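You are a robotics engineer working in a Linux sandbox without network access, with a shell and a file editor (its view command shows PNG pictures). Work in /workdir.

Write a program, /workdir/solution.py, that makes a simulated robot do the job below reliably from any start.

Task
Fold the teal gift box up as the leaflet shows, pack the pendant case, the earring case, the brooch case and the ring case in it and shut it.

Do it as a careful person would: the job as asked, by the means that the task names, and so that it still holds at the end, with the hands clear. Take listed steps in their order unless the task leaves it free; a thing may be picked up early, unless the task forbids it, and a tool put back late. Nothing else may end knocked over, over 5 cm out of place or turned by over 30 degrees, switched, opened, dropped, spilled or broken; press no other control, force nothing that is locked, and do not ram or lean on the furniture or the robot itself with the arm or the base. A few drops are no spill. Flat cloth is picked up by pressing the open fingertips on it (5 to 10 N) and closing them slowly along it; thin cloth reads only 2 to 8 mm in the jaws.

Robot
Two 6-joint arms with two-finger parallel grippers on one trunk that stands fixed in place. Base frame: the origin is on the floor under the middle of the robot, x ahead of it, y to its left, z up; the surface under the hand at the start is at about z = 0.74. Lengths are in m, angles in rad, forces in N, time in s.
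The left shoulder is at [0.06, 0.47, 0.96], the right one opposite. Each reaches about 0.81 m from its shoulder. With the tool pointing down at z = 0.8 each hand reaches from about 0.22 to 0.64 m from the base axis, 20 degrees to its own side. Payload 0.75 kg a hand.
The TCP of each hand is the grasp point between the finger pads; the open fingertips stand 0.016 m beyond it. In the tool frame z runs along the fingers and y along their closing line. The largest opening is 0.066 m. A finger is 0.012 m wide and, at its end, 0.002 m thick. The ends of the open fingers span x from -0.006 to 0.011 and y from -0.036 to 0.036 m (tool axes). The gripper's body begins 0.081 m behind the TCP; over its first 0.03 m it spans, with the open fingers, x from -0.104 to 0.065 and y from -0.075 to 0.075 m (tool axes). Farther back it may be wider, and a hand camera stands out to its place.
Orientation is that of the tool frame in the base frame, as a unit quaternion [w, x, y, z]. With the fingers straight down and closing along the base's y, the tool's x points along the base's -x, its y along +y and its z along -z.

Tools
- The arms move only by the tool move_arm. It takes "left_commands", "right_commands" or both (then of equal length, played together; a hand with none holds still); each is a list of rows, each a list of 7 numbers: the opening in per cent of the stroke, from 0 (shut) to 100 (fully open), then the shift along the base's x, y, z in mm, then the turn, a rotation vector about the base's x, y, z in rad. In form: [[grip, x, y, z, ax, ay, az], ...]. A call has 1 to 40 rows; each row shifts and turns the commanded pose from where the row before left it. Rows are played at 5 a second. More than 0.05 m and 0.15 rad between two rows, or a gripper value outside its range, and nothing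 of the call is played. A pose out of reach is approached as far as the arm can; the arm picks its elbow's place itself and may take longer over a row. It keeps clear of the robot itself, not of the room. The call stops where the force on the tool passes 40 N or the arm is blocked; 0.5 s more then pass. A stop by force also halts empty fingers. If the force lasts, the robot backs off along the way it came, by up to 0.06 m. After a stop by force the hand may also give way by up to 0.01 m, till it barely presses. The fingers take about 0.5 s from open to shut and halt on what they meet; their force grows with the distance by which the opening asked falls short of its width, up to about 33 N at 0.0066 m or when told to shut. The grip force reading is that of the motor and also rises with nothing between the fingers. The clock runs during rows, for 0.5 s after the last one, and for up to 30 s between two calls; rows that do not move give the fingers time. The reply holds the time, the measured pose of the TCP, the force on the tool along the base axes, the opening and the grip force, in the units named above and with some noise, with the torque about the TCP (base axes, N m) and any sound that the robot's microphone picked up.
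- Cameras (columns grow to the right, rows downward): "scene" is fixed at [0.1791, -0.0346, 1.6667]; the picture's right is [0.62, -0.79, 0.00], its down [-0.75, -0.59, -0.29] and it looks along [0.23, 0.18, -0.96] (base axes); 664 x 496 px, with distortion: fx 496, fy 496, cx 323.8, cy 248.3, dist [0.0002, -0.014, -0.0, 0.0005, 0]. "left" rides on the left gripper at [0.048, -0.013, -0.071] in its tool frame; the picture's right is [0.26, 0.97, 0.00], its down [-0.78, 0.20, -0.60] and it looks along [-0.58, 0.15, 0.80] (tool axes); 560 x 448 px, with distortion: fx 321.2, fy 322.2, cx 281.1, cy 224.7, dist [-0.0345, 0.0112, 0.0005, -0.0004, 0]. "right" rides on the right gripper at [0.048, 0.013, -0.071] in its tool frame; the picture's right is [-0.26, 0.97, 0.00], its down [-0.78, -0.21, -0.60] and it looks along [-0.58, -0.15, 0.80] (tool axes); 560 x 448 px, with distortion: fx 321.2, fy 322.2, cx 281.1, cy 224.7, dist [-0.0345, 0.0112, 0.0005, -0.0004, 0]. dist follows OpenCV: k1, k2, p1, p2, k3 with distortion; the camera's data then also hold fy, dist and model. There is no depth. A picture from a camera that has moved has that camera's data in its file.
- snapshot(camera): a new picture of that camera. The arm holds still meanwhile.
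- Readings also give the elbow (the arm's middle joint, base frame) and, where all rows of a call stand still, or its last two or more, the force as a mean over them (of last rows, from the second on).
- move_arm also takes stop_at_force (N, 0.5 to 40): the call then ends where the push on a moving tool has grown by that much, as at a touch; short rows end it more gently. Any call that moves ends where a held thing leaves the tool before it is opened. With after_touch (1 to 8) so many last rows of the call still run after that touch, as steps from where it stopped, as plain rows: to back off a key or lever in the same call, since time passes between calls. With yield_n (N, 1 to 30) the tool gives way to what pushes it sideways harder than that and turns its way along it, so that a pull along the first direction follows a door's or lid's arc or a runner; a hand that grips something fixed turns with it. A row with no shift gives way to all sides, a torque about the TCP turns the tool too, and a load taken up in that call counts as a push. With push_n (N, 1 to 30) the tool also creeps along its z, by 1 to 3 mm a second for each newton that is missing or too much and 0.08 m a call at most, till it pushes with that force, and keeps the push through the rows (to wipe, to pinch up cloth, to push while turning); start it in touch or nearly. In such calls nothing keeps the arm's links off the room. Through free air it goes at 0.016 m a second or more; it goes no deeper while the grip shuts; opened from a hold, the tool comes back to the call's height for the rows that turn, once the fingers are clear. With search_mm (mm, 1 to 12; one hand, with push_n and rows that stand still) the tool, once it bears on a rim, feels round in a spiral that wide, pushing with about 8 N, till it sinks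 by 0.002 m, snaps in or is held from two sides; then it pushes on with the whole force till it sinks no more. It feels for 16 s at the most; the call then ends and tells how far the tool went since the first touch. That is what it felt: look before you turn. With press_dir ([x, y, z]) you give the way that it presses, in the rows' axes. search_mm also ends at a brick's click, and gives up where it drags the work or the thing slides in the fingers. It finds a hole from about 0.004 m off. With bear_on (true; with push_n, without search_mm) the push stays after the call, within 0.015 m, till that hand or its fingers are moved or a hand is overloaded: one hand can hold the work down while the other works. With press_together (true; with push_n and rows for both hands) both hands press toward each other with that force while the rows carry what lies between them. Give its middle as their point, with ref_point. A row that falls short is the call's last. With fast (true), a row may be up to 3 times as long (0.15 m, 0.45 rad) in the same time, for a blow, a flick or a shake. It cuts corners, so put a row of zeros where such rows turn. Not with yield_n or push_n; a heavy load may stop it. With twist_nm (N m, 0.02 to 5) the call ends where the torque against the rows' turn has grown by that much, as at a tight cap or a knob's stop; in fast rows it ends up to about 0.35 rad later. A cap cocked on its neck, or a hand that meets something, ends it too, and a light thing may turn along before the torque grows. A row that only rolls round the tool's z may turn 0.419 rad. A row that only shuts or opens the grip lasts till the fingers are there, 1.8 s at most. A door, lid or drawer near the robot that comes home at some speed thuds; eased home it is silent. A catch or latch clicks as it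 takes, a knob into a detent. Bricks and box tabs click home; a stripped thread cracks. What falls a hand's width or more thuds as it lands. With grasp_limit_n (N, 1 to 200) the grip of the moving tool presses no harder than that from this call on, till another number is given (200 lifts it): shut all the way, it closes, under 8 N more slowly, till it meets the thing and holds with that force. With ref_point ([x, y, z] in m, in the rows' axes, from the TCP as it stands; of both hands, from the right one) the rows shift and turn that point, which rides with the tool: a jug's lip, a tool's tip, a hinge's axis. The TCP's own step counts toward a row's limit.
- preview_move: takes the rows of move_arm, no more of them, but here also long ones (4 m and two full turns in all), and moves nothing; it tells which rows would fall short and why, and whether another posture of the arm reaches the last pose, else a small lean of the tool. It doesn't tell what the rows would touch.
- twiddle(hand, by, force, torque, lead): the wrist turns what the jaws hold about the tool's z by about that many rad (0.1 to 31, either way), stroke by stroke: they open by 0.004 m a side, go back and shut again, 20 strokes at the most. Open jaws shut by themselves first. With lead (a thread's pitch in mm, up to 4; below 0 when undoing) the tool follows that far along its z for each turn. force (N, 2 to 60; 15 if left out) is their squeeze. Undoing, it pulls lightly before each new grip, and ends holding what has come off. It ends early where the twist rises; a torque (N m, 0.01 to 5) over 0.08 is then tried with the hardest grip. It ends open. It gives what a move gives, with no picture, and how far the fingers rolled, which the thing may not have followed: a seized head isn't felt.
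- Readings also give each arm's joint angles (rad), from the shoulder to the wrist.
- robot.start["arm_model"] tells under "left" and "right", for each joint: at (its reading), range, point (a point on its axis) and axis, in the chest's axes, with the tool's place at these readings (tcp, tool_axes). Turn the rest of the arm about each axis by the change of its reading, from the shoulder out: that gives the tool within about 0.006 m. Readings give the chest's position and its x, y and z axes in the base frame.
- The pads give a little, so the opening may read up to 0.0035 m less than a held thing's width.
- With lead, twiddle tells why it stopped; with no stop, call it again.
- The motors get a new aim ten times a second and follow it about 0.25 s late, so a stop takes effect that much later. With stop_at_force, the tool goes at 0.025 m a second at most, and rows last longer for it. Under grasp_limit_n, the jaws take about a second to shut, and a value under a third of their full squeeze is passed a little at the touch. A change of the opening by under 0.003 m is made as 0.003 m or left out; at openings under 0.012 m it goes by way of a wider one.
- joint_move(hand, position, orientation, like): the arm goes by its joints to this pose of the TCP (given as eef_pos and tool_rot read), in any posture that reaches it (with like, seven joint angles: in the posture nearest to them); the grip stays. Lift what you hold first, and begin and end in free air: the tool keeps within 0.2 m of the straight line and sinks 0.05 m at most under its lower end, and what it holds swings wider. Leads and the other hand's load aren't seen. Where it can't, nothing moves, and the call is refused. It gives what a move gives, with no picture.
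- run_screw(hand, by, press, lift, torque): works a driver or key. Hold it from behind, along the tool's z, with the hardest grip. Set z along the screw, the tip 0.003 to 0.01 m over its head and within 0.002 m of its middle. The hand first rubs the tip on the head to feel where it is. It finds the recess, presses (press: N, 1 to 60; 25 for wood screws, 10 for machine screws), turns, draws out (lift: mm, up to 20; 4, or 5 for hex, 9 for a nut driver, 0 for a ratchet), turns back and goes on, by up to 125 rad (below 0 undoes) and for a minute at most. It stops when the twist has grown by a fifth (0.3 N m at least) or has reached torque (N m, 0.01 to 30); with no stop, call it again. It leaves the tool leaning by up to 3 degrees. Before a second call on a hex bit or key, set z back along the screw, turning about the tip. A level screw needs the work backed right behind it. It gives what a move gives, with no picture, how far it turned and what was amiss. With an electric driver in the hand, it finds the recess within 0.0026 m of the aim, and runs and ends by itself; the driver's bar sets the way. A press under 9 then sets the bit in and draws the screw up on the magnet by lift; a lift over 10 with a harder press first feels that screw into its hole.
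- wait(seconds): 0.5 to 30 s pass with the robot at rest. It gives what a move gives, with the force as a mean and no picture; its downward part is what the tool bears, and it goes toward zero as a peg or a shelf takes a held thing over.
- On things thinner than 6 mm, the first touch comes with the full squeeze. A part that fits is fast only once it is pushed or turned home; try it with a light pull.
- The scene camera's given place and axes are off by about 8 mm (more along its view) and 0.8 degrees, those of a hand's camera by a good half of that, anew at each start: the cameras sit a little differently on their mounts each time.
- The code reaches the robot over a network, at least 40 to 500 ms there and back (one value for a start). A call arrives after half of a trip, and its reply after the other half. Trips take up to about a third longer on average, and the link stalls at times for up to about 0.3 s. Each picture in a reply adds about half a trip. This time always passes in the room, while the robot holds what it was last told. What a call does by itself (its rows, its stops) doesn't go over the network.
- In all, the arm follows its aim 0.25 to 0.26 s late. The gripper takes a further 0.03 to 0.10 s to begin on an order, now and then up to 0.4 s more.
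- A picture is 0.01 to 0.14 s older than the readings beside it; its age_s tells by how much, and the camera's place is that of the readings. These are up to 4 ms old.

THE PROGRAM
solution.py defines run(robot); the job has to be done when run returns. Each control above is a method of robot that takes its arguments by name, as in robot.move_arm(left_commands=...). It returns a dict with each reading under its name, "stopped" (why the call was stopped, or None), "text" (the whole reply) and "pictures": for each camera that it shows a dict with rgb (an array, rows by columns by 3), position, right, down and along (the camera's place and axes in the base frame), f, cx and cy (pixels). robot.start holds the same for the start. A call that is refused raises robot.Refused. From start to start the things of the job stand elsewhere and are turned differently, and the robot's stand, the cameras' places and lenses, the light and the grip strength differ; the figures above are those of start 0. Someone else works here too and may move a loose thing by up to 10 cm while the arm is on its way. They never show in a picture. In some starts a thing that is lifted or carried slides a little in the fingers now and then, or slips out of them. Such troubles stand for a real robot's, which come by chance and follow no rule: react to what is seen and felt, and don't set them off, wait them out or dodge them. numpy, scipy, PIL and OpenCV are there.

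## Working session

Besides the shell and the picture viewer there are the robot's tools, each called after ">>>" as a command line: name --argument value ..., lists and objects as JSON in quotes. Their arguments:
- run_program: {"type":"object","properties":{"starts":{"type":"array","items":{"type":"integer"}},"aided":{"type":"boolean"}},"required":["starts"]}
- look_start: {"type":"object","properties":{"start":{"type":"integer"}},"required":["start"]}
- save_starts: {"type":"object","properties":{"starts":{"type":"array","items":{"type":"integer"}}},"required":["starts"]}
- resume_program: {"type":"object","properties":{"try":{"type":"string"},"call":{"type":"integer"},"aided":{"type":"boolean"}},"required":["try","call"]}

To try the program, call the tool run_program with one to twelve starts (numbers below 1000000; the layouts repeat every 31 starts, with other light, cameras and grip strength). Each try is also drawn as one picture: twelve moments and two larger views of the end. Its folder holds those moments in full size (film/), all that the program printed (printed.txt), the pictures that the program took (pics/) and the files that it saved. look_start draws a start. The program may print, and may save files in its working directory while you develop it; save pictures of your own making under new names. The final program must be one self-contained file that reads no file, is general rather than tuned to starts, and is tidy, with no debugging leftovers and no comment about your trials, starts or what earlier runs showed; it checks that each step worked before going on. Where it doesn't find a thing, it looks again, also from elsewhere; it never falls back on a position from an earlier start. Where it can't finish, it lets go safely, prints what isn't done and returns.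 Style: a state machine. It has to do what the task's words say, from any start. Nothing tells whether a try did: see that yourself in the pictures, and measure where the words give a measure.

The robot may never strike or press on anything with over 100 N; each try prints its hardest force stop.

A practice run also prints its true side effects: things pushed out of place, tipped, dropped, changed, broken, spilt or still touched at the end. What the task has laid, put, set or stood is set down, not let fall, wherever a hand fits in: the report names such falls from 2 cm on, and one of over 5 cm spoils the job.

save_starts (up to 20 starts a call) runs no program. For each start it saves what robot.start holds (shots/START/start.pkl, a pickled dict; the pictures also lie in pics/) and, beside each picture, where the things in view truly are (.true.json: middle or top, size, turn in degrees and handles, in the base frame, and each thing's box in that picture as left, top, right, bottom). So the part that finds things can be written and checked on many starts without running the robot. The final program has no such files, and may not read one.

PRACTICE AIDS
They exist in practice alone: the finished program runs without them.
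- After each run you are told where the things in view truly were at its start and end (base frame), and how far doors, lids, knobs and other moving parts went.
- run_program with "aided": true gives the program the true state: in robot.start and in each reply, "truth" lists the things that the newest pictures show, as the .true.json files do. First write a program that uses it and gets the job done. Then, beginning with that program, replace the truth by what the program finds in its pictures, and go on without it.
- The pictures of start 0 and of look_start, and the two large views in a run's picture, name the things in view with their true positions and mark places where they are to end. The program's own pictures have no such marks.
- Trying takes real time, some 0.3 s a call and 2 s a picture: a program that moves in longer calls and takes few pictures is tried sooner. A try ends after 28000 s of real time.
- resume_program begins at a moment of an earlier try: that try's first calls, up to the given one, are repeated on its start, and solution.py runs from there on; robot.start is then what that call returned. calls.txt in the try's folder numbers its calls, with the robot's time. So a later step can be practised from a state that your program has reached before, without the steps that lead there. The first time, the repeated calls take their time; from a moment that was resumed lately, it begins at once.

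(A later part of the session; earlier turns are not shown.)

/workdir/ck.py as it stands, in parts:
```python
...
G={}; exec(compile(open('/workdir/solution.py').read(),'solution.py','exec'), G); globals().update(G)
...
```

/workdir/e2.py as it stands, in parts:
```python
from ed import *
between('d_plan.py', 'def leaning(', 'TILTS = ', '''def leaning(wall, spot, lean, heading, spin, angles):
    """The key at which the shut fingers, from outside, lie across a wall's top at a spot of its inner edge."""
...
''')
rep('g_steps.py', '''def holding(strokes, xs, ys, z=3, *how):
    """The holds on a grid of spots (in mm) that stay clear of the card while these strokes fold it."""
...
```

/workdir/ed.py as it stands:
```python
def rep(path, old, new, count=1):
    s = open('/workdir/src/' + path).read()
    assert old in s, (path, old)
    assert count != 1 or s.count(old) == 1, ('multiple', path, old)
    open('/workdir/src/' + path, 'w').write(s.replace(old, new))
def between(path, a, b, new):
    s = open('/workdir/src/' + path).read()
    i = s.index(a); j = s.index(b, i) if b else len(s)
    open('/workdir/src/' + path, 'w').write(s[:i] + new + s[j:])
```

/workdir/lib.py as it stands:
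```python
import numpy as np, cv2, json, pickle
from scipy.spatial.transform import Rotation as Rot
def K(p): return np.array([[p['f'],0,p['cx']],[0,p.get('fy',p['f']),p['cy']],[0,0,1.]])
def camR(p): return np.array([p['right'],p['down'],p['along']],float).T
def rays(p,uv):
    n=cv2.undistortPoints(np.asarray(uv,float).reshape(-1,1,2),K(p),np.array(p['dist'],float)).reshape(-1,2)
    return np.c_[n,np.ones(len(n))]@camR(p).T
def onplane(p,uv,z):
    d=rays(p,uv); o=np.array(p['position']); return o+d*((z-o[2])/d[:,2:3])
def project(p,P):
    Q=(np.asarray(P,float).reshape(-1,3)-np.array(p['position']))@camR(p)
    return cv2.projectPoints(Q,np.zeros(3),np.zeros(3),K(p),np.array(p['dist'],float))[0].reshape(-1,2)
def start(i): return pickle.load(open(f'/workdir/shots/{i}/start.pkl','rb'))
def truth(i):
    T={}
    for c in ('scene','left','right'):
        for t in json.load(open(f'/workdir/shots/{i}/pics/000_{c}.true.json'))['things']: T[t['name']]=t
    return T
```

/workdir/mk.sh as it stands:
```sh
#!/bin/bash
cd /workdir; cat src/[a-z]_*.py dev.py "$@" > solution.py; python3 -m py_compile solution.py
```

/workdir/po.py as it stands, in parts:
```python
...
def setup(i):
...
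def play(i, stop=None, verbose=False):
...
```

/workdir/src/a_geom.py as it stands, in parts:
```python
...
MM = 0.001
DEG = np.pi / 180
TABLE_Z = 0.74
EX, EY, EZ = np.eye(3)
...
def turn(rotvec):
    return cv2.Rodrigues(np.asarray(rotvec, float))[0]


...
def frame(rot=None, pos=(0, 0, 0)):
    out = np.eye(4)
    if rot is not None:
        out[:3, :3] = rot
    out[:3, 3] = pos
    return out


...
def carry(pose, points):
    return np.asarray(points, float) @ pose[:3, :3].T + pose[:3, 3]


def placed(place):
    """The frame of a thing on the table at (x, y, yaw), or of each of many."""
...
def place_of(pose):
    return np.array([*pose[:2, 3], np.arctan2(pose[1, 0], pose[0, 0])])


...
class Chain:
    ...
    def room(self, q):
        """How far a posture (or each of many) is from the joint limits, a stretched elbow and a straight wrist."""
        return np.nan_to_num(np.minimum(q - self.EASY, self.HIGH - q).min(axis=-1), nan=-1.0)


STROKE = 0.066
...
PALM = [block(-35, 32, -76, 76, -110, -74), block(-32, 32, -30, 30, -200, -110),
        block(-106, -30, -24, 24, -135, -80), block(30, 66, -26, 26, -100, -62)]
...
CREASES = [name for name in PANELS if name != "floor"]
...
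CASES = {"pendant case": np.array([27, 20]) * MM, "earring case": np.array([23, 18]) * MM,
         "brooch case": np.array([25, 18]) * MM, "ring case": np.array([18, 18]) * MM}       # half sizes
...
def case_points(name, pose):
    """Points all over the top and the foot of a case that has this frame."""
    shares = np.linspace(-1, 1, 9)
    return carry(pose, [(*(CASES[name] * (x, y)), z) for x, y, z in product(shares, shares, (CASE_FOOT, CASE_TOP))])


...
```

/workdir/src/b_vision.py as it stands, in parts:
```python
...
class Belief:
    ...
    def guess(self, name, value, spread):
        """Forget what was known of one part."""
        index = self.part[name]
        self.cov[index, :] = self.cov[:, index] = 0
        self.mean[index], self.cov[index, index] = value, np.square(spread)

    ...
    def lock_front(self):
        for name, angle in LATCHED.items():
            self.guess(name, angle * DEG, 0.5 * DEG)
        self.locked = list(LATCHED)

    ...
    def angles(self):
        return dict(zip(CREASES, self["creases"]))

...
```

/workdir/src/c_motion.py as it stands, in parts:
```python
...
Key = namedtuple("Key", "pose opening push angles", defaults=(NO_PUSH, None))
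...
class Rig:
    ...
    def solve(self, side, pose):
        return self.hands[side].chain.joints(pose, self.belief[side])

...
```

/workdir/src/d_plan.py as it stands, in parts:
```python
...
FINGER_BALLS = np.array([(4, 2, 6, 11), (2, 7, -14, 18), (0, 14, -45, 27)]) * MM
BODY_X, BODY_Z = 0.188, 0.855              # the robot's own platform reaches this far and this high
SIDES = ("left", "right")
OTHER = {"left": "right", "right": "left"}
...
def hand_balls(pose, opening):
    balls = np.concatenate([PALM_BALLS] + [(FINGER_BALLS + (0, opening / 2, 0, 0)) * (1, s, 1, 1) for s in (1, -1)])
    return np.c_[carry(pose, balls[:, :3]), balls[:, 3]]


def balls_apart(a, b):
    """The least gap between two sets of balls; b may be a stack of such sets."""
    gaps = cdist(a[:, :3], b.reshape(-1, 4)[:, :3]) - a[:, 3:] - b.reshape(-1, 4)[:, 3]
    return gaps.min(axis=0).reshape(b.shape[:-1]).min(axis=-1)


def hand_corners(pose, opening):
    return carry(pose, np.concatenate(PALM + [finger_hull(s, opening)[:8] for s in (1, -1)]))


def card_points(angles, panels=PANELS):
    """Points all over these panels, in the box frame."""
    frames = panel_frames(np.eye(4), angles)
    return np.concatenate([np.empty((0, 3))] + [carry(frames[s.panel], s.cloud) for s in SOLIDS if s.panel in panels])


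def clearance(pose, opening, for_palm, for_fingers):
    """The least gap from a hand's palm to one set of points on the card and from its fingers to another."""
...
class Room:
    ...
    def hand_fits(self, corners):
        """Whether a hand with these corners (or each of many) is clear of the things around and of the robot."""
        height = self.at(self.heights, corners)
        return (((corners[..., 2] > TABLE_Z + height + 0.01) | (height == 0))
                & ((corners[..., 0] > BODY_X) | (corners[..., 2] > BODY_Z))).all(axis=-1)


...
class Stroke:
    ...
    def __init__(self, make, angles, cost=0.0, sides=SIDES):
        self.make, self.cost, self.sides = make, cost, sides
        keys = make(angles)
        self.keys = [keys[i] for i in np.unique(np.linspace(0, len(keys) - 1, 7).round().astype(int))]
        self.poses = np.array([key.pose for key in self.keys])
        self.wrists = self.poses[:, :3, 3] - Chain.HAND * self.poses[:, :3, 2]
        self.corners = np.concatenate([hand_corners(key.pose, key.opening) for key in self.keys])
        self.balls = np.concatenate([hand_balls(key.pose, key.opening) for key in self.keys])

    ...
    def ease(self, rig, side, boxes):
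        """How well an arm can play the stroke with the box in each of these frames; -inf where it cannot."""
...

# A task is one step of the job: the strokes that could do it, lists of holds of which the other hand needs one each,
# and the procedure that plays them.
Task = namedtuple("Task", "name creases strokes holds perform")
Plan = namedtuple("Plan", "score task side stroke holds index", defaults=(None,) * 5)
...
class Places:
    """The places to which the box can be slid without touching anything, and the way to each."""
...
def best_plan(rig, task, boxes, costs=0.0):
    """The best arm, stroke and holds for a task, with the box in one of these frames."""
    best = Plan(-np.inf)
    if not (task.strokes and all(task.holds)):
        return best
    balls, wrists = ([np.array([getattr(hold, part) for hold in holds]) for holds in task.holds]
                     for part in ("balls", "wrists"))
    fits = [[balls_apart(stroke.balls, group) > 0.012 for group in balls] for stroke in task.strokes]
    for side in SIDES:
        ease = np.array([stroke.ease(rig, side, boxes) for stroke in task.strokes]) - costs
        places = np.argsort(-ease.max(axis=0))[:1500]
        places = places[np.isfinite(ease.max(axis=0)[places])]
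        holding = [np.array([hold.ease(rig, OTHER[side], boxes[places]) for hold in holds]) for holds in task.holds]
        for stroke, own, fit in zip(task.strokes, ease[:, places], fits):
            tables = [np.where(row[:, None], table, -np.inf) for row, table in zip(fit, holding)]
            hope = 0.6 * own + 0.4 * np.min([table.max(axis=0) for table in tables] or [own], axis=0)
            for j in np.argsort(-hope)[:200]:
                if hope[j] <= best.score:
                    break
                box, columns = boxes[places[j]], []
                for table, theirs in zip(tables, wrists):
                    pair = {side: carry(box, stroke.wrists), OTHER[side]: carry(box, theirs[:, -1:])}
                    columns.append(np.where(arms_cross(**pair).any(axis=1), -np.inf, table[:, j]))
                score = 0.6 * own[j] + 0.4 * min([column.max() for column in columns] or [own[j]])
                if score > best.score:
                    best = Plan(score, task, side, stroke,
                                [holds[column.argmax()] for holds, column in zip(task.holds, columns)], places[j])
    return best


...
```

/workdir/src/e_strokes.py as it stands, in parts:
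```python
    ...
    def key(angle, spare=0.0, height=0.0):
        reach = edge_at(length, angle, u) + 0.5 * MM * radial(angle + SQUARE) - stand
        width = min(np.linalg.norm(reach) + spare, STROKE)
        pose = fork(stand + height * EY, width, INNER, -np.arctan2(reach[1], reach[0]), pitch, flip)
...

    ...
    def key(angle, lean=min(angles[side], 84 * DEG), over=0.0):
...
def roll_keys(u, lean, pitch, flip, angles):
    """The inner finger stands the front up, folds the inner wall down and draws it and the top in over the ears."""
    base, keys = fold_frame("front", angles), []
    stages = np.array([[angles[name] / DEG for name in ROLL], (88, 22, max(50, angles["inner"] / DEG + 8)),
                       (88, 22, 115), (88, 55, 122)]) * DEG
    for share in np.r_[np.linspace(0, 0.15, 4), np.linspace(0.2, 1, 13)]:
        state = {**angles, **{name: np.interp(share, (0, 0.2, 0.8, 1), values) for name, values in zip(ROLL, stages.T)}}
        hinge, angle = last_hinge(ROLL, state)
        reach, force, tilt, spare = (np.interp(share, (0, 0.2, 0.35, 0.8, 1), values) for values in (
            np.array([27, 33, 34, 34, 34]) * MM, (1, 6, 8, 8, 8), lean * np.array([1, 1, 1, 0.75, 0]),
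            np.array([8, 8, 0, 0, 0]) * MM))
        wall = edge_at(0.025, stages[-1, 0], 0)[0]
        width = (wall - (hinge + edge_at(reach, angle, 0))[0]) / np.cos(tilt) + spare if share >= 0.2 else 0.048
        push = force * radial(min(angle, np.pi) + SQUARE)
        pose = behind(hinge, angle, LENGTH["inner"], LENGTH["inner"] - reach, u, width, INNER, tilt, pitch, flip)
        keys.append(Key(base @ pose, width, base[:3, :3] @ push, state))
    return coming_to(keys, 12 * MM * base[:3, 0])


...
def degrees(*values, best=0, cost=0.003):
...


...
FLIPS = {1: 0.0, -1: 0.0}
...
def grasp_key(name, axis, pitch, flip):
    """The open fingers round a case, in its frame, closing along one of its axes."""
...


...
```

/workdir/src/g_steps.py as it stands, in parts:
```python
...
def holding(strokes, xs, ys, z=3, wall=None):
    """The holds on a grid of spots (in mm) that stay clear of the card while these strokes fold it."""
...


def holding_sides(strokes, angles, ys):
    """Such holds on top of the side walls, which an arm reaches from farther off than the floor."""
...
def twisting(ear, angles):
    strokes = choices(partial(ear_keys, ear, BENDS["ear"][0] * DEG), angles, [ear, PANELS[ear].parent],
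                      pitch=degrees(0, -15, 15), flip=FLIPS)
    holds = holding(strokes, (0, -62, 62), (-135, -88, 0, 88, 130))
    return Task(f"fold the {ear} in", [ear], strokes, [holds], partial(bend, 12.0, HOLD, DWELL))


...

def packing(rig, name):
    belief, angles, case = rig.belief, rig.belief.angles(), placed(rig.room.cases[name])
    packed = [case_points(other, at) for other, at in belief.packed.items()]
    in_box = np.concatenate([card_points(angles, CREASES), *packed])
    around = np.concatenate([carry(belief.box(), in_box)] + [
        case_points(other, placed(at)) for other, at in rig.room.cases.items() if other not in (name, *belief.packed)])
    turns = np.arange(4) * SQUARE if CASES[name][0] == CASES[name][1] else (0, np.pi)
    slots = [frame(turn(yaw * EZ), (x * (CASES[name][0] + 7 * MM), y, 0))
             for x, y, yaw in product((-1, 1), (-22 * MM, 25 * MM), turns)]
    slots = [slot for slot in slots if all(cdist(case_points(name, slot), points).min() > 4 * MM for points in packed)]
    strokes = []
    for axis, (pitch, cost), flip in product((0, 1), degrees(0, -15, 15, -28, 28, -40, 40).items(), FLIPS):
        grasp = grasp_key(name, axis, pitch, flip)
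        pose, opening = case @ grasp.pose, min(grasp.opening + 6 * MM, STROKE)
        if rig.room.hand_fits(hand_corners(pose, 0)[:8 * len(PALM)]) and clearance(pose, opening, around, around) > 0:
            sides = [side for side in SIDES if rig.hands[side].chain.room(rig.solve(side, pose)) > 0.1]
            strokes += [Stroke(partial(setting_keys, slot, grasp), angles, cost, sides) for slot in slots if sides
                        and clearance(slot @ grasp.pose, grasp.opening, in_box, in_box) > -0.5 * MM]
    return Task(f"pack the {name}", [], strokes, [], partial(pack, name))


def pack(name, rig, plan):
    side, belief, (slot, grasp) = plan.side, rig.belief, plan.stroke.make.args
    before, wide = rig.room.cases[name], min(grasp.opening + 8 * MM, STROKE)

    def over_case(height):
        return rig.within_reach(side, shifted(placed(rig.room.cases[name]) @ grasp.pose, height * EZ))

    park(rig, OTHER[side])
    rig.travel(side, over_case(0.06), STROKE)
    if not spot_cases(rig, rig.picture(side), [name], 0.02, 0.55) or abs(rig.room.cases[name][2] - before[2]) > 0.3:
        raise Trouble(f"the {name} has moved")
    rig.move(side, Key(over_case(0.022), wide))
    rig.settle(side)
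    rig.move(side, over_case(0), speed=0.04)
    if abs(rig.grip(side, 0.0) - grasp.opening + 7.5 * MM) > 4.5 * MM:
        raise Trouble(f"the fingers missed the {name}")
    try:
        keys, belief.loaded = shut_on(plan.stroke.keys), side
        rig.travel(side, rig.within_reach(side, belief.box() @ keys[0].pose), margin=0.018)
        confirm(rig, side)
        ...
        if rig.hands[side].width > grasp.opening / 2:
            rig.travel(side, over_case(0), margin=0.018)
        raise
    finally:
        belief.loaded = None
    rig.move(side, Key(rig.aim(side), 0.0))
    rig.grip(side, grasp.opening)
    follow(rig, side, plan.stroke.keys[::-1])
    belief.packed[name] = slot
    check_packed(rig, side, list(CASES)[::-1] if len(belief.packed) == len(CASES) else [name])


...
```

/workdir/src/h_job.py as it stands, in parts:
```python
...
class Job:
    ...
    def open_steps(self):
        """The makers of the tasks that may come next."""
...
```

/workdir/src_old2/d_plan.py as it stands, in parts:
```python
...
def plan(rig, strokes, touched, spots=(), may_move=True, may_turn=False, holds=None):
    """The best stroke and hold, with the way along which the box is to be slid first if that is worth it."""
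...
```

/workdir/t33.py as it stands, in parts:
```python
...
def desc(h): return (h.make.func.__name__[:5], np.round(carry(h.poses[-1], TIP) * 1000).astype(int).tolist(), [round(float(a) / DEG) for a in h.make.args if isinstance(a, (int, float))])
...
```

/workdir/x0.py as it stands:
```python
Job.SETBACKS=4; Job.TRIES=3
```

View /workdir/m.jpg

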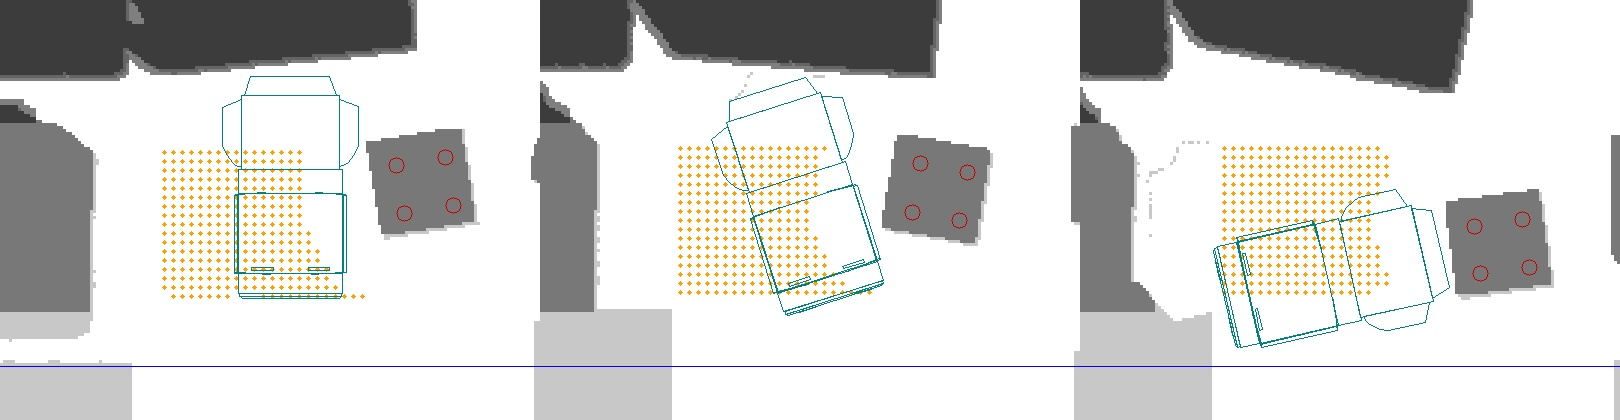

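```bash
cd /workdir; cat > e3.py <<'E'
from ed import *
rep('d_plan.py', "self.balls = np.concatenate([hand_balls(key.pose, key.opening) for key in self.keys])", "self.balls = np.array([hand_balls(key.pose, key.opening) for key in self.keys])")
rep('d_plan.py', '''# A task is one step of the job: the strokes that could do it, lists of holds of which the other hand needs one each,
# and the procedure that plays them.
''', '''# A task is one step of the job: the strokes that could do it, the procedure that plays one, and up to two lists of
# holds for the other hand: of the first it needs one all through the stroke, of the second one at its end.
SPANS = slice(None), slice(-1, None)
''')
between('d_plan.py', "    balls, wrists = ([np.array", "    for side in SIDES:", '''    balls = [np.array([np.concatenate(hold.balls) for hold in holds]) for holds in task.holds]
    wrists = [np.array([hold.wrists[-1:] for hold in holds]) for holds in task.holds]
    fits = [[balls_apart(np.concatenate(stroke.balls[span]), group) > 0.012 for group, span in zip(balls, SPANS)]
            for stroke in task.strokes]
''')
rep('d_plan.py', '''                for table, theirs in zip(tables, wrists):
                    pair = {side: carry(box, stroke.wrists), OTHER[side]: carry(box, theirs[:, -1:])}''', '''                for table, theirs, span in zip(tables, wrists, SPANS):
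                    pair = {side: carry(box, stroke.wrists[span]), OTHER[side]: carry(box, theirs)}''')
rep('d_plan.py', "BODY_X, BODY_Z = 0.188, 0.855", "BODY_X, BODY_Z = 0.188, 0.843")
rep('e_strokes.py', "lean * np.array([1, 1, 1, 0.75, 0])", "lean * np.array([0.45, 1, 1, 0.75, 0])")
E
python3 e3.py; ./mk.sh x0.py; export OMP_NUM_THREADS=1 OPENBLAS_NUM_THREADS=1; (V=1 python3 po.py 3 4 5 0 > a.txt 2>&1 &  V=1 python3 po.py 22 26 30 14 > b.txt 2>&1; wait); cat a.txt b.txt
```

```text
3 h10 min 1 47s Ls<23 >(37,21,-72) Rs|18 LB<31 >(36,19,-32) LF<24 RB<37 >(34,24,8) RF<33 fr|20 >(39,27,18) crimp<4 >(39,24,18) roll<1 >(45,25,-22) >(48,19,88) Lw|28 Rw<21 >(42,27,148) flap|34 >(37,18,8) bk<31 >(31,12,-22) shutlid<33
4 h5 min 9 11s Ls<20 Rs|9 >(33,21,-46) LB<34 RB<37 >(35,22,-6) RF<34 >(56,13,-6) LF<12 >(42,25,14) >(35,22,-6) fr|25 FAIL crease the inner wall
5 h12 min 9 49s >(37,27,-70) Ls<18 >(36,18,-90) Rs|27 >(37,17,-70) LB<37 RB<22 >(33,20,0) RF<37 >(37,24,-20) LF<21 >(33,20,0) fr|33 >(40,15,-90) crimp<18 roll|9 >(36,20,-60) >(30,20,-100) Lw<22 >(31,27,-140) Rw|28 flap|13 >(36,20,-90) bk<30 >(30,11,0) shutlid<31
0 h3 min 17 6s Ls<24 >(36,20,-91) Rs|22 >(38,19,-71) LB<35 RB<23 >(38,20,-61) LF<17 FAIL fold the right front ear in
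22 h10 min 10 56s >(34,20,3) Rs<26 >(39,18,-57) Ls<25 LB<36 RB<24 >(33,20,3) RF<37 >(37,20,-47) LF<19 fr|18 >(40,21,-107) crimp<15 roll<10 >(34,21,-57) >(31,32,-177) Lw<26 flap|35 >(31,29,-147) Rw|28 >(34,20,-77) bk<31 >(34,18,-37) shutlid<36
26 h9 min 5 30s Ls<27 Rs|25 LB<32 >(35,19,-50) RB<36 >(38,16,-30) LF<32 >(34,21,0) RF<36 fr|29 >(41,16,-90) crimp<16 roll|5 >(37,21,-60) >(31,27,-170) Lw<28 flap|35 >(34,27,-150) Rw|31 >(37,19,-90) bk<30 >(32,10,-50) shutlid<16
30 h10 min 8 31s Ls<24 Rs|20 >(36,18,-66) LF<13 LB<36 RB<28 >(33,20,4) RF<36 fr|31 >(33,29,-166) crimp<21 >(38,14,-76) roll<8 >(33,17,-56) >(27,17,-86) Lw<22 >(30,32,-176) flap|35 >(32,27,-146) Rw|30 >(35,21,-86) bk<29 >(35,18,-36) shutlid<36
14 h8 min 6 34s Ls<26 Rs|28 LF<32 RF|23 LB<40 >(33,11,-15) RB<40 fr|32 >(40,11,-65) crimp<23 roll<16 >(37,14,-45) >(28,5,-95) Lw<36 Rw|33 >(34,19,-175) flap|38 >(37,13,-105) bk<31 >(31,7,-115) >(33,11,-175) shutlid|39
```

```bash
cd /workdir; python3 t33.py 'right front ear' 0; cp m.jpg m0.jpg;  python3 t33.py 'crease' 4 3; python3 -c "
import cv2,numpy as np
cv2.imwrite('m.jpg',np.hstack([cv2.imread('m0.jpg'),cv2.imread('m.jpg')]))"
```

```text
0 [379.4 203.2 -60.8] 319
  fold the right front ear in 6 [733] 
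    left 0 0.40 [ 424.4  218.2 -100.8] [2.653, 0.0, 1.0] []
    left 1 -inf
    right 0 -inf
    right 1 -inf
4 [350.  220.2  -5.5] 691
  crease the inner wall 14 [508] 
    left 0 0.40 [320.  205.2 -15.5] [0.0, 0.0, -1.0] []
    left 1 -inf
    right 0 -inf
    right 1 -inf
3 [341.4 235.4   7.7] 2380
  crease the inner wall 14 [508] 
    left 0 0.40 [ 416.4  370.4 -172.3] [0.0, 0.0, 1.0] []
    left 1 0.12 [ 401.4  220.4 -102.3] [0.03, -0.262, -1.0] [('leani', [83, 30, 41], [45, -75, 270])]
    right 0 -inf
    right 1 -inf
```

View /workdir/m.jpg

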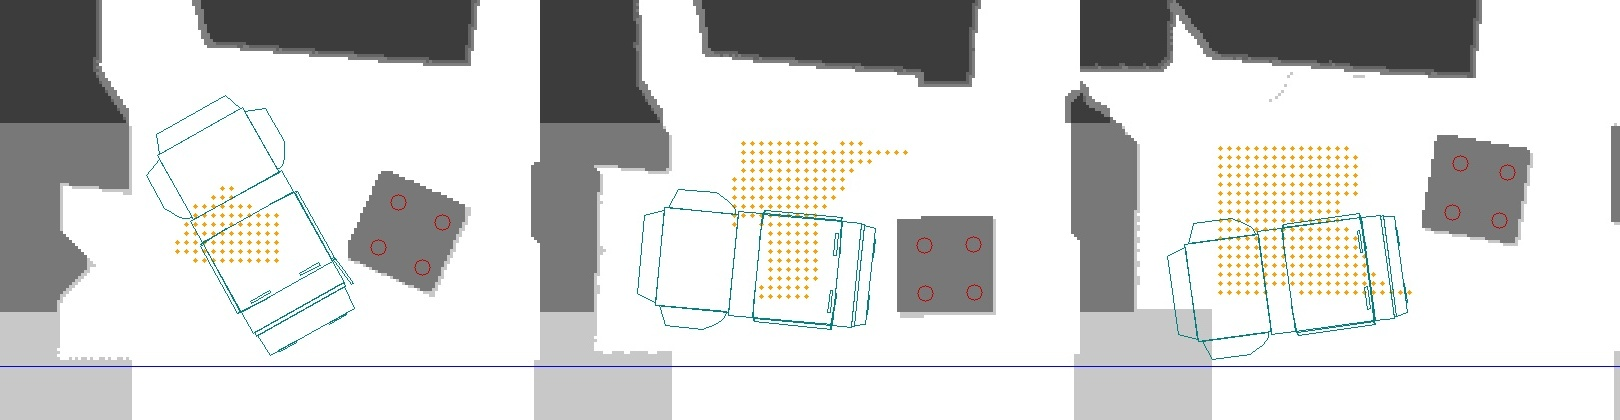

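```bash
cd /workdir; cat > e4.py <<'E'
from ed import *
rep('g_steps.py', '''holds = holding(strokes, (0, -62, 62), (-135, -88, 0, 88, 130))''', '''holds = holding(strokes, (0, -62, 62), (-135, -88, 0, 88, 130)) + holding_sides(strokes, angles, (-35, 35))''')
E
python3 e4.py; ./mk.sh x0.py; export OMP_NUM_THREADS=1 OPENBLAS_NUM_THREADS=1; (V=1 python3 po.py 0 4 3 > a.txt 2>&1 &  V=1 python3 t33.py 'pack the earring' 28 > b.txt 2>&1; wait); cat a.txt b.txt; python3 -c "
import lib
T=lib.truth(28)
for n,t in T.items():
    if 'case' in n: print(n,t['centre'],t['yaw'])"
```

```text
0 h2 min 11 10s Ls<24 >(36,20,-91) Rs|22 LF<11 LB<26 >(38,22,-61) RB<28 FAIL fold the right front ear in
4 h5 min 9 16s Ls<20 Rs|9 LB<19 >(33,21,-46) RB<37 >(35,22,-6) RF<34 >(56,13,-6) LF<12 >(42,25,14) >(35,22,-6) fr|25 FAIL crease the inner wall
3 h9 min 1 38s Ls<23 >(37,21,-72) Rs|18 LF<16 LB<31 RB<12 >(34,24,8) RF<33 fr|20 >(39,27,18) crimp<4 >(39,24,18) roll<1 >(45,25,-22) >(48,19,88) Lw|28 Rw<21 >(42,27,148) flap|34 >(37,18,8) bk<31 >(31,12,-22) shutlid<33
28 [343.3 108.2 -14.5] 8384
  pack the earring case 0 [] 
    left 0 -inf
    right 0 -inf
pendant case [0.609, -0.148, 0.752] 93.0
earring case [0.611, -0.066, 0.752] 83.0
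brooch case [0.529, -0.146, 0.752] 86.0
ring case [0.531, -0.064, 0.752] 97.0
```

```bash
cd /workdir; cat > t34.py <<'E'
from po import *
job = setup(28); rig = job.rig; B = rig.belief; G['JOB'][:] = [job]
B.guess('place', [0.343, 0.108, -14.5 * DEG], 0.001); B.lock_front()
for k, v in {'left back ear': 86, 'right back ear': 86, 'left wing': 98, 'right wing': 98, 'flap': 65, 'back': 30}.items(): B.guess(k, v * DEG, 0.01)
name = 'earring case'; case = placed(rig.room.cases[name]); angles = B.angles()
in_box = card_points(angles, CREASES)
around = np.concatenate([case_points(o, placed(at)) for o, at in rig.room.cases.items() if o not in (name, 'pendant case')])
for axis, pitch, flip in product((0, 1), (-40, -28, 28, 40), (1, -1)):
    g = grasp_key(name, axis, pitch * DEG, flip); pose = case @ g.pose; op = min(g.opening + 0.006, STROKE)
    r = rig.hands['right'].chain.room(rig.solve('right', pose))
    if r > -0.5:
        c = hand_corners(pose, 0)[:32]
        print(axis, pitch, flip, 'room %.2f' % r, rig.solve('right', pose).round(2).tolist(), rig.room.hand_fits(c), 'low %.0f' % (1000 * (c[:, 2].min() - TABLE_Z)), 'clear %.1f' % (1000 * clearance(pose, op, around, around)),
          [round(1000 * clearance(frame(turn(yaw * EZ), (x * (CASES[name][0] + 7 * MM), y, 0)) @ g.pose, g.opening, in_box, in_box)) for x, y, yaw in product((-1, 1), (-22 * MM, 25 * MM), (0, np.pi))])
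import lib
for i in range(31):
    T = lib.truth(i); d = [(round(float(np.hypot(t['centre'][0] - 0.06, t['centre'][1] + 0.47)), 2), round(float(np.hypot(t['centre'][0] - 0.06, t['centre'][1] - 0.47)), 2)) for n, t in T.items() if n in CASES]
    print(i, max(min(x) for x in d), end='; ')
E
python3 t34.py
```

```text
0 -40 1 room -0.02 [0.79, 1.24, 0.61, -0.68, 0.95, 1.22] True low 33 clear 7.6 [1, -10, -7, -5, 2, -10, -7, -5]
0 40 -1 room -0.00 [0.8, 1.22, 0.66, -0.7, 0.92, -1.89] True low 16 clear 13.4 [-13, -10, -23, 5, -13, -10, -22, 5]
1 -40 1 room -0.08 [0.47, 1.3, 0.48, 0.67, 1.04, -1.23] True low 33 clear 18.5 [-6, -5, -4, 8, -5, -6, 8, -4]
1 40 -1 room -0.06 [0.46, 1.28, 0.54, 0.69, 1.01, 1.87] True low 16 clear 17.4 [-7, -7, -6, -3, -7, -7, -3, -5]
0 0.61; 1 0.52; 2 0.52; 3 0.65; 4 0.57; 5 0.6; 6 0.5; 7 0.51; 8 0.53; 9 0.44; 10 0.61; 11 0.6; 12 0.52; 13 0.48; 14 0.54; 15 0.49; 16 0.53; 17 0.61; 18 0.59; 19 0.55; 20 0.5; 21 0.59; 22 0.59; 23 0.53; 24 0.54; 25 0.56; 26 0.65; 27 0.53; 28 0.68; 29 0.55; 30 0.61; 
```

```bash
cd /workdir; cat > t35.py <<'E'
from po import *
from t33 import desc
job = play(0, 'right front ear'); rig = job.rig; P = Places(rig); T = job.open_steps()[0]()
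H = T.holds[0]; balls = np.array([np.concatenate(h.balls) for h in H])
fit = np.array([balls_apart(np.concatenate(s.balls), balls) for s in T.strokes])
E = np.array([h.ease(rig, 'right', P.boxes) for h in H])
ok = np.where(np.isfinite(E.max(axis=1)))[0]
print(len(H), len(ok))
for j in sorted(ok, key=lambda j: -fit[:, j].max())[:12]: print(desc(H[j]), (fit[:, j] * 1000).round(), '%.2f' % E[j].max(), place_of(P.boxes[E[j].argmax()]) * (1000, 1000, 1 / DEG))
print(sorted({tuple(desc(h)[1]) for h in H if h.make.func.__name__ == 'leaning'})[:5])
E
python3 t35.py
```

```text
1028 134
('leani', [82, 37, 42], [55, -60, 90]) [  1.  -2. -16.   8. -16. -21.] -0.19 [ 379.4  293.2 -130.8]
('leani', [82, 32, 44], [55, -45, 180]) [  5.  -1. -16.   0.  -4.  -9.] -0.20 [ 394.4  263.2 -130.8]
('leani', [82, 38, 42], [55, -60, 270]) [  1.  -6. -20.   3. -21. -25.] -0.18 [ 379.4  293.2 -130.8]
('leani', [82, 34, 44], [55, -60, 180]) [-10. -12. -22.  -2. -13. -14.] -0.07 [ 379.4  203.2 -110.8]
('leani', [83, 39, 42], [55, -75, 90]) [-14. -15. -24.  -8. -25. -29.] -0.19 [ 379.4  293.2 -120.8]
('leani', [82, 37, 41], [45, -60, 90]) [-12. -16. -30.  -9. -22. -28.] -0.06 [ 379.4  203.2 -110.8]
('leani', [81, 34, 43], [45, -60, 0]) [-19. -21. -30.  -9. -25. -31.] -0.04 [ 379.4  203.2 -110.8]
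('leani', [82, 38, 41], [45, -60, 270]) [-12. -12. -34. -11. -28. -33.] -0.07 [ 394.4  233.2 -120.8]
('leani', [83, 40, 42], [55, -75, 270]) [-15. -17. -45. -18. -30. -33.] -0.19 [ 424.4  278.2 -140.8]
('press', [-1, -134, 4], [43, 300, 90]) [-17. -20. -32. -18. -30. -55.] -0.00 [439.4 218.2 -70.8]
('leani', [83, 39, 41], [45, -75, 90]) [-28. -30. -38. -18. -29. -33.] 0.04 [ 379.4  203.2 -110.8]
('leani', [82, 36, 44], [55, -75, 180]) [-27. -27. -31. -23. -21. -19.] 0.00 [ 379.4  203.2 -110.8]
[(-84, -42, 41), (-84, -42, 42), (-84, -28, 41), (-84, -28, 42), (-84, 28, 41)]
```

```bash
cd /workdir; cat > e5.py <<'E'
from ed import *
rep('g_steps.py', "holding_sides(strokes, angles, (-35, 35))", "holding_sides(strokes, angles, (-52, 0, 52))")
rep('d_plan.py', "group) > 0.012 for group", "group) > 0.008 for group")
rep('g_steps.py', '''def packing(rig, name):
''', '''class Transfer(Stroke):
    """One way to pack a case: how the fingers come down round it, how they hold it, and where it goes."""

    def __init__(self, pick, grasp, slot, *how):
        super().__init__(partial(setting_keys, slot, grasp), *how)
        self.pick, self.grasp, self.slot = pick, grasp, slot


def packing(rig, name):
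''')
between('g_steps.py', "    for axis, (pitch, cost), flip in product((0, 1)", '    return Task(f"pack the', '''    pitches, skews = degrees(0, -15, 15, -28, 28, -40, 40), degrees(0, -22, 22, cost=0.01)
    for axis, pitch, skew, flip in product((0, 1), pitches, skews, FLIPS):
        grasp = grasp_key(name, axis, pitch, flip)
        needed = grasp.opening / np.cos(skew) + 0.015 * abs(np.tan(skew))
        pick = Key(frame(turn(skew * EZ)) @ grasp.pose, min(needed + 7 * MM, STROKE))
        pose = case @ pick.pose
        sides = [side for side in SIDES if rig.hands[side].chain.room(rig.solve(side, pose)) > 0.1]
        if (sides and needed < STROKE and rig.room.hand_fits(hand_corners(pose, 0)[:8 * len(PALM)])
                and clearance(pose, pick.opening, around, around) > 0):
            strokes += [Transfer(pick, grasp, slot, angles, pitches[pitch] + skews[skew], sides) for slot in slots
                        if clearance(slot @ grasp.pose, grasp.opening, in_box, in_box) > -0.5 * MM]
''')
rep('g_steps.py', '''    side, belief, (slot, grasp) = plan.side, rig.belief, plan.stroke.make.args
    before, wide = rig.room.cases[name], min(grasp.opening + 8 * MM, STROKE)
''', '''    side, belief, before = plan.side, rig.belief, rig.room.cases[name]
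    pick, grasp = plan.stroke.pick, plan.stroke.grasp
''')
rep('g_steps.py', "placed(rig.room.cases[name]) @ grasp.pose, height * EZ))", "placed(rig.room.cases[name]) @ pick.pose, height * EZ))")
rep('g_steps.py', "Key(over_case(0.022), wide)", "Key(over_case(0.022), pick.opening)")
rep('g_steps.py', "belief.packed[name] = slot\n", "belief.packed[name] = plan.stroke.slot\n")
E
python3 e5.py; ./mk.sh x0.py; cat x0.py; export OMP_NUM_THREADS=1 OPENBLAS_NUM_THREADS=1; (V=1 python3 po.py 0 > a.txt 2>&1 &  V=1 python3 po.py 28 > b.txt 2>&1; wait); cat a.txt b.txt
```

```text
Job.SETBACKS=4; Job.TRIES=3
0 h8 min 10 37s Ls<24 >(36,20,-91) Rs|22 LF<11 LB<26 RB<13 >(39,26,-131) RF<16 fr<11 crimp<12 >(39,23,-111) roll<10 >(32,22,-61) >(32,34,-181) Lw<24 flap|33 >(32,32,-151) Rw|21 >(33,19,-71) bk<32 >(38,16,-11) shutlid<37
28 h9 min 1 51s Ls<27 >(39,18,-94) Rs|24 LF<10 LB<27 RB<11 >(37,9,-84) RF|37 >(40,12,-94) >(43,9,-64) fr|37 crimp<23 roll<19 >(40,14,-34) >(43,3,46) Rw<32 flap<20 >(45,5,56) Lw|28 >(34,9,-14) bk<34 >(36,6,6) +e|1 shutlid<36
```

>>> run_program --starts '[31,34,35,36,37,7,8,9,12,15,26,28]' --aided true

```text
start 31: the program ran to its end; ended at 633 s after 258 calls; force stops 1, the hardest at 40 N; side effects: none; picture: runs/070_start31/film.png
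truly, at the start (base frame, m): teal gift box middle [0.368, 0.236, 0.741], turned -91.0 degrees; pendant case middle [0.354, -0.055, 0.752], turned -20.0 degrees; teal gift box inside top [0.369, 0.236, 0.743], turned -91.0 degrees; earring case middle [0.428, -0.088, 0.752], turned -30.0 degrees; brooch case middle [0.386, 0.018, 0.752], turned -27.0 degrees; ring case middle [0.461, -0.015, 0.752], turned -16.0 degrees; teal gift box back wall middle [0.454, 0.235, 0.741], turned to -0.0 degrees (shut 90.0, open 0.0); teal gift box front wall middle [0.281, 0.237, 0.741], turned to -0.0 degrees (shut 90.0, open 0.0); teal gift box right side middle [0.366, 0.13, 0.741], turned to 0.0 degrees (shut 90.0, open 0.0); teal gift box left side middle [0.369, 0.343, 0.741], turned to 0.0 degrees (shut 90.0, open 0.0); teal gift box wall top middle [0.257, 0.238, 0.741], turned to -0.0 degrees (shut 90.0, open 0.0); teal gift box right back ear middle [0.452, 0.129, 0.741], turned to 0.0 degrees (shut 90.0, open 0.0); teal gift box left back ear middle [0.455, 0.342, 0.741], turned to 0.0 degrees (shut 90.0, open 0.0); teal gift box right front ear middle [0.278, 0.131, 0.741], turned to -0.0 degrees (shut 90.0, open 0.0); teal gift box left front ear middle [0.281, 0.344, 0.741], turned to -0.0 degrees (shut 90.0, open 0.0); teal gift box lid middle [0.536, 0.235, 0.741], turned to -0.0 degrees (shut 90.0, open 0.0)
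truly, at the end (base frame, m): teal gift box middle [0.417, 0.304, 0.742], turned -40.0 degrees; pendant case middle [0.354, -0.055, 0.752], turned -20.0 degrees; teal gift box inside top [0.418, 0.305, 0.743], turned -40.0 degrees; earring case middle [0.428, -0.088, 0.752], turned -30.0 degrees; brooch case middle [0.386, 0.018, 0.752], turned -27.0 degrees; ring case middle [0.461, -0.015, 0.752], turned -16.0 degrees; teal gift box left side middle [0.349, 0.36, 0.762], turned to 85.9 degrees (shut 90.0, open 0.0); teal gift box left back ear middle [0.408, 0.396, 0.763], turned to 85.5 degrees (shut 90.0, open 0.0); teal gift box left front ear middle [0.327, 0.295, 0.764], turned to 86.6 degrees (shut 90.0, open 0.0); polishing cloth middle [0.408, -0.297, 0.756], its own corners [[0.324, -0.263, 0.741], [0.304, -0.345, 0.742], [0.474, -0.295, 0.741], [0.445, -0.172, 0.741]], 32% lying open; teal gift box left lid wing middle [0.451, 0.497, 0.742], turned to 0.0 degrees (shut 90.0, open 0.0); teal gift box back wall middle [0.472, 0.371, 0.742], turned to 0.1 degrees (shut 90.0, open 0.0); teal gift box front wall middle [0.361, 0.237, 0.742], turned to -1.1 degrees (shut 90.0, open 0.0); teal gift box wall top middle [0.347, 0.219, 0.742], turned to 4.5 degrees (shut 90.0, open 0.0); teal gift box right back ear middle [0.509, 0.312, 0.764], turned to 87.1 degrees (shut 90.0, open 0.0); teal gift box lid middle [0.524, 0.434, 0.741], turned to 0.1 degrees (shut 90.0, open 0.0)
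truly, parts that move: teal gift box back wall turns from 90 (shut) to 0 (open) degrees: -0 at the start, -0.3 to 0.2 on the way, 0.1 at the end; teal gift box front wall turns from 90 (shut) to 0 (open) degrees: -0 at the start, -2.2 to 0.6 on the way, -1.1 at the end; teal gift box right side turns from 90 (shut) to 0 (open) degrees: 0 at the start, 0 to 145.1 on the way, 84.1 at the end; teal gift box left side turns from 90 (shut) to 0 (open) degrees: 0 at the start, 0 to 145.5 on the way, 85.9 at the end; teal gift box wall top turns from 90 (shut) to 0 (open) degrees: -0 at the start, -0.1 to 23.4 on the way, 4.5 at the end; teal gift box right back ear turns from 90 (shut) to 0 (open) degrees: 0 at the start, -25.4 to 150.5 on the way, 87.1 at the end; teal gift box left back ear turns from 90 (shut) to 0 (open) degrees: 0 at the start, -21 to 151.4 on the way, 85.5 at the end; teal gift box right front ear turns from 90 (shut) to 0 (open) degrees: -0 at the start, -25.4 to 138.3 on the way, 79.9 at the end
Not done: folding the box, packing the pendant case, packing the earring case, packing the brooch case, packing the ring case, shutting the lid (it did not work to lift the inner).

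start 34: the program ran to its end; ended at 1094 s after 438 calls; force stops 0; side effects: none; picture: runs/070_start34/film.png
truly, at the start (base frame, m): teal gift box middle [0.394, 0.233, 0.741], turned -92.0 degrees; pendant case middle [0.526, 0.015, 0.752], turned 174.0 degrees; teal gift box inside top [0.395, 0.233, 0.743], turned -92.0 degrees; earring case middle [0.445, 0.029, 0.752], turned 164.0 degrees; brooch case middle [0.512, -0.064, 0.752], turned 167.0 degrees; ring case middle [0.431, -0.05, 0.752], turned 178.0 degrees; teal gift box left side middle [0.398, 0.34, 0.741], turned to 0.0 degrees (shut 90.0, open 0.0); teal gift box left back ear middle [0.484, 0.336, 0.741], turned to 0.0 degrees (shut 90.0, open 0.0); teal gift box back wall middle [0.48, 0.23, 0.741], turned to -0.0 degrees (shut 90.0, open 0.0); teal gift box left front ear middle [0.31, 0.343, 0.741], turned to -0.0 degrees (shut 90.0, open 0.0); teal gift box front wall middle [0.307, 0.237, 0.741], turned to -0.0 degrees (shut 90.0, open 0.0); teal gift box left lid wing middle [0.568, 0.324, 0.741], turned to 0.0 degrees (shut 90.0, open 0.0); teal gift box lid middle [0.562, 0.227, 0.741], turned to -0.0 degrees (shut 90.0, open 0.0); teal gift box wall top middle [0.283, 0.238, 0.741], turned to -0.0 degrees (shut 90.0, open 0.0); teal gift box right side middle [0.389, 0.127, 0.741], turned to 0.0 degrees (shut 90.0, open 0.0); teal gift box inner wall middle [0.261, 0.239, 0.741], turned to 0.0 degrees (shut 90.0, open 0.0)
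truly, at the end (base frame, m): teal gift box middle [0.412, 0.257, 0.741], turned -100.0 degrees; pendant case middle [0.526, 0.015, 0.752], turned 174.0 degrees; teal gift box inside top [0.414, 0.256, 0.743], turned -100.0 degrees; earring case middle [0.445, 0.029, 0.752], turned 164.0 degrees; brooch case middle [0.512, -0.064, 0.752], turned 167.0 degrees; ring case middle [0.431, -0.05, 0.752], turned 178.0 degrees; teal gift box left front ear middle [0.36, 0.333, 0.766], turned to 87.8 degrees (shut 90.0, open 0.0); teal gift box inner wall middle [0.315, 0.274, 0.793], turned to 41.2 degrees (shut 90.0, open 0.0); teal gift box left side middle [0.428, 0.346, 0.761], turned to 79.1 degrees (shut 90.0, open 0.0); teal gift box wall top middle [0.315, 0.274, 0.771], turned to 12.9 degrees (shut 90.0, open 0.0); teal gift box front wall middle [0.331, 0.271, 0.755], turned to 41.2 degrees (shut 90.0, open 0.0); polishing cloth middle [0.458, -0.297, 0.756], its own corners [[0.374, -0.263, 0.741], [0.354, -0.345, 0.742], [0.524, -0.295, 0.741], [0.495, -0.172, 0.741]], 32% lying open; teal gift box left back ear middle [0.487, 0.312, 0.765], turned to 86.4 degrees (shut 90.0, open 0.0); teal gift box right front ear middle [0.337, 0.203, 0.766], turned to 85.7 degrees (shut 90.0, open 0.0); teal gift box back wall middle [0.497, 0.242, 0.742], turned to 0.1 degrees (shut 90.0, open 0.0); teal gift box right side middle [0.396, 0.168, 0.761], turned to 79.3 degrees (shut 90.0, open 0.0)
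truly, parts that move: teal gift box left side turns from 90 (shut) to 0 (open) degrees: 0 at the start, 0 to 138.4 on the way, 79.1 at the end; teal gift box left back ear turns from 90 (shut) to 0 (open) degrees: 0 at the start, -5.8 to 151.7 on the way, 86.4 at the end; teal gift box back wall turns from 90 (shut) to 0 (open) degrees: -0 at the start, -0.9 to 0.2 on the way, 0.1 at the end; teal gift box left front ear turns from 90 (shut) to 0 (open) degrees: -0 at the start, -5.6 to 151.8 on the way, 87.8 at the end; teal gift box front wall turns from 90 (shut) to 0 (open) degrees: -0 at the start, -2.6 to 90.7 on the way, 41.2 at the end; teal gift box left lid wing turns from 90 (shut) to 0 (open) degrees: 0 at the start, 0 to 0.1 on the way, 0.1 at the end; teal gift box lid turns from 90 (shut) to 0 (open) degrees: -0 at the start, -0.2 to 0.1 on the way, -0 at the end; teal gift box wall top turns from 90 (shut) to 0 (open) degrees: -0 at the start, -0.1 to 60 on the way, 12.9 at the end
Not done: folding the box, packing the pendant case, packing the earring case, packing the brooch case, packing the ring case, shutting the lid (it did not work to fold the inner wall down).

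start 35: the program ran to its end; ended at 1644 s after 690 calls; force stops 0; side effects: none; picture: runs/070_start35/film.png
truly, at the start (base frame, m): teal gift box middle [0.324, 0.234, 0.741], turned -65.0 degrees; pendant case middle [0.31, 0.007, 0.752], turned -85.0 degrees; teal gift box inside top [0.326, 0.235, 0.743], turned -65.0 degrees; earring case middle [0.311, -0.075, 0.752], turned -95.0 degrees; brooch case middle [0.39, 0.008, 0.752], turned -92.0 degrees; ring case middle [0.391, -0.074, 0.752], turned -81.0 degrees; order tray middle [0.351, -0.032, 0.744], turned -89.0 degrees; teal gift box back wall middle [0.403, 0.271, 0.741], turned to -0.0 degrees (shut 90.0, open 0.0); teal gift box right side middle [0.37, 0.138, 0.741], turned to 0.0 degrees (shut 90.0, open 0.0); teal gift box right front ear middle [0.29, 0.1, 0.741], turned to -0.0 degrees (shut 90.0, open 0.0); teal gift box right back ear middle [0.447, 0.175, 0.741], turned to 0.0 degrees (shut 90.0, open 0.0); teal gift box front wall middle [0.246, 0.197, 0.741], turned to -0.0 degrees (shut 90.0, open 0.0); teal gift box left side middle [0.278, 0.33, 0.741], turned to 0.0 degrees (shut 90.0, open 0.0); teal gift box wall top middle [0.225, 0.187, 0.741], turned to -0.0 degrees (shut 90.0, open 0.0); teal gift box left back ear middle [0.356, 0.367, 0.741], turned to 0.0 degrees (shut 90.0, open 0.0); teal gift box lid middle [0.476, 0.306, 0.741], turned to -0.0 degrees (shut 90.0, open 0.0)
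truly, at the end (base frame, m): teal gift box middle [0.338, 0.178, 0.741], turned -41.0 degrees; teal gift box inside top [0.339, 0.18, 0.743], turned -41.0 degrees; teal gift box left back ear middle [0.33, 0.268, 0.762], turned to 89.3 degrees (shut 90.0, open 0.0); polishing cloth middle [0.408, -0.297, 0.756], its own corners [[0.324, -0.263, 0.741], [0.304, -0.345, 0.742], [0.474, -0.295, 0.741], [0.445, -0.172, 0.741]], 32% lying open; teal gift box left lid wing middle [0.279, 0.235, 0.763], turned to 92.2 degrees (shut 90.0, open 0.0); teal gift box left side middle [0.272, 0.235, 0.762], turned to 89.6 degrees (shut 90.0, open 0.0); teal gift box back wall middle [0.381, 0.229, 0.762], turned to 87.9 degrees (shut 90.0, open 0.0); teal gift box lid middle [0.342, 0.183, 0.778], turned to 95.2 degrees (shut 90.0, open 0.0); teal gift box left front ear middle [0.25, 0.17, 0.762], turned to 89.5 degrees (shut 90.0, open 0.0); folded work t-shirt middle [0.372, 0.691, 0.769], turned -89.0 degrees; folded work t-shirt middle [0.378, 0.683, 0.749], turned -91.0 degrees; teal gift box wall top middle [0.296, 0.13, 0.781], turned to 91.0 degrees (shut 90.0, open 0.0); teal gift box lid flap middle [0.302, 0.136, 0.759], turned to 84.4 degrees (shut 90.0, open 0.0); teal gift box inner wall middle [0.299, 0.133, 0.762], turned to 88.0 degrees (shut 90.0, open 0.0); teal gift box front wall middle [0.294, 0.127, 0.762], turned to 89.2 degrees (shut 90.0, open 0.0); teal gift box right lid wing middle [0.402, 0.13, 0.763], turned to 97.0 degrees (shut 90.0, open 0.0)
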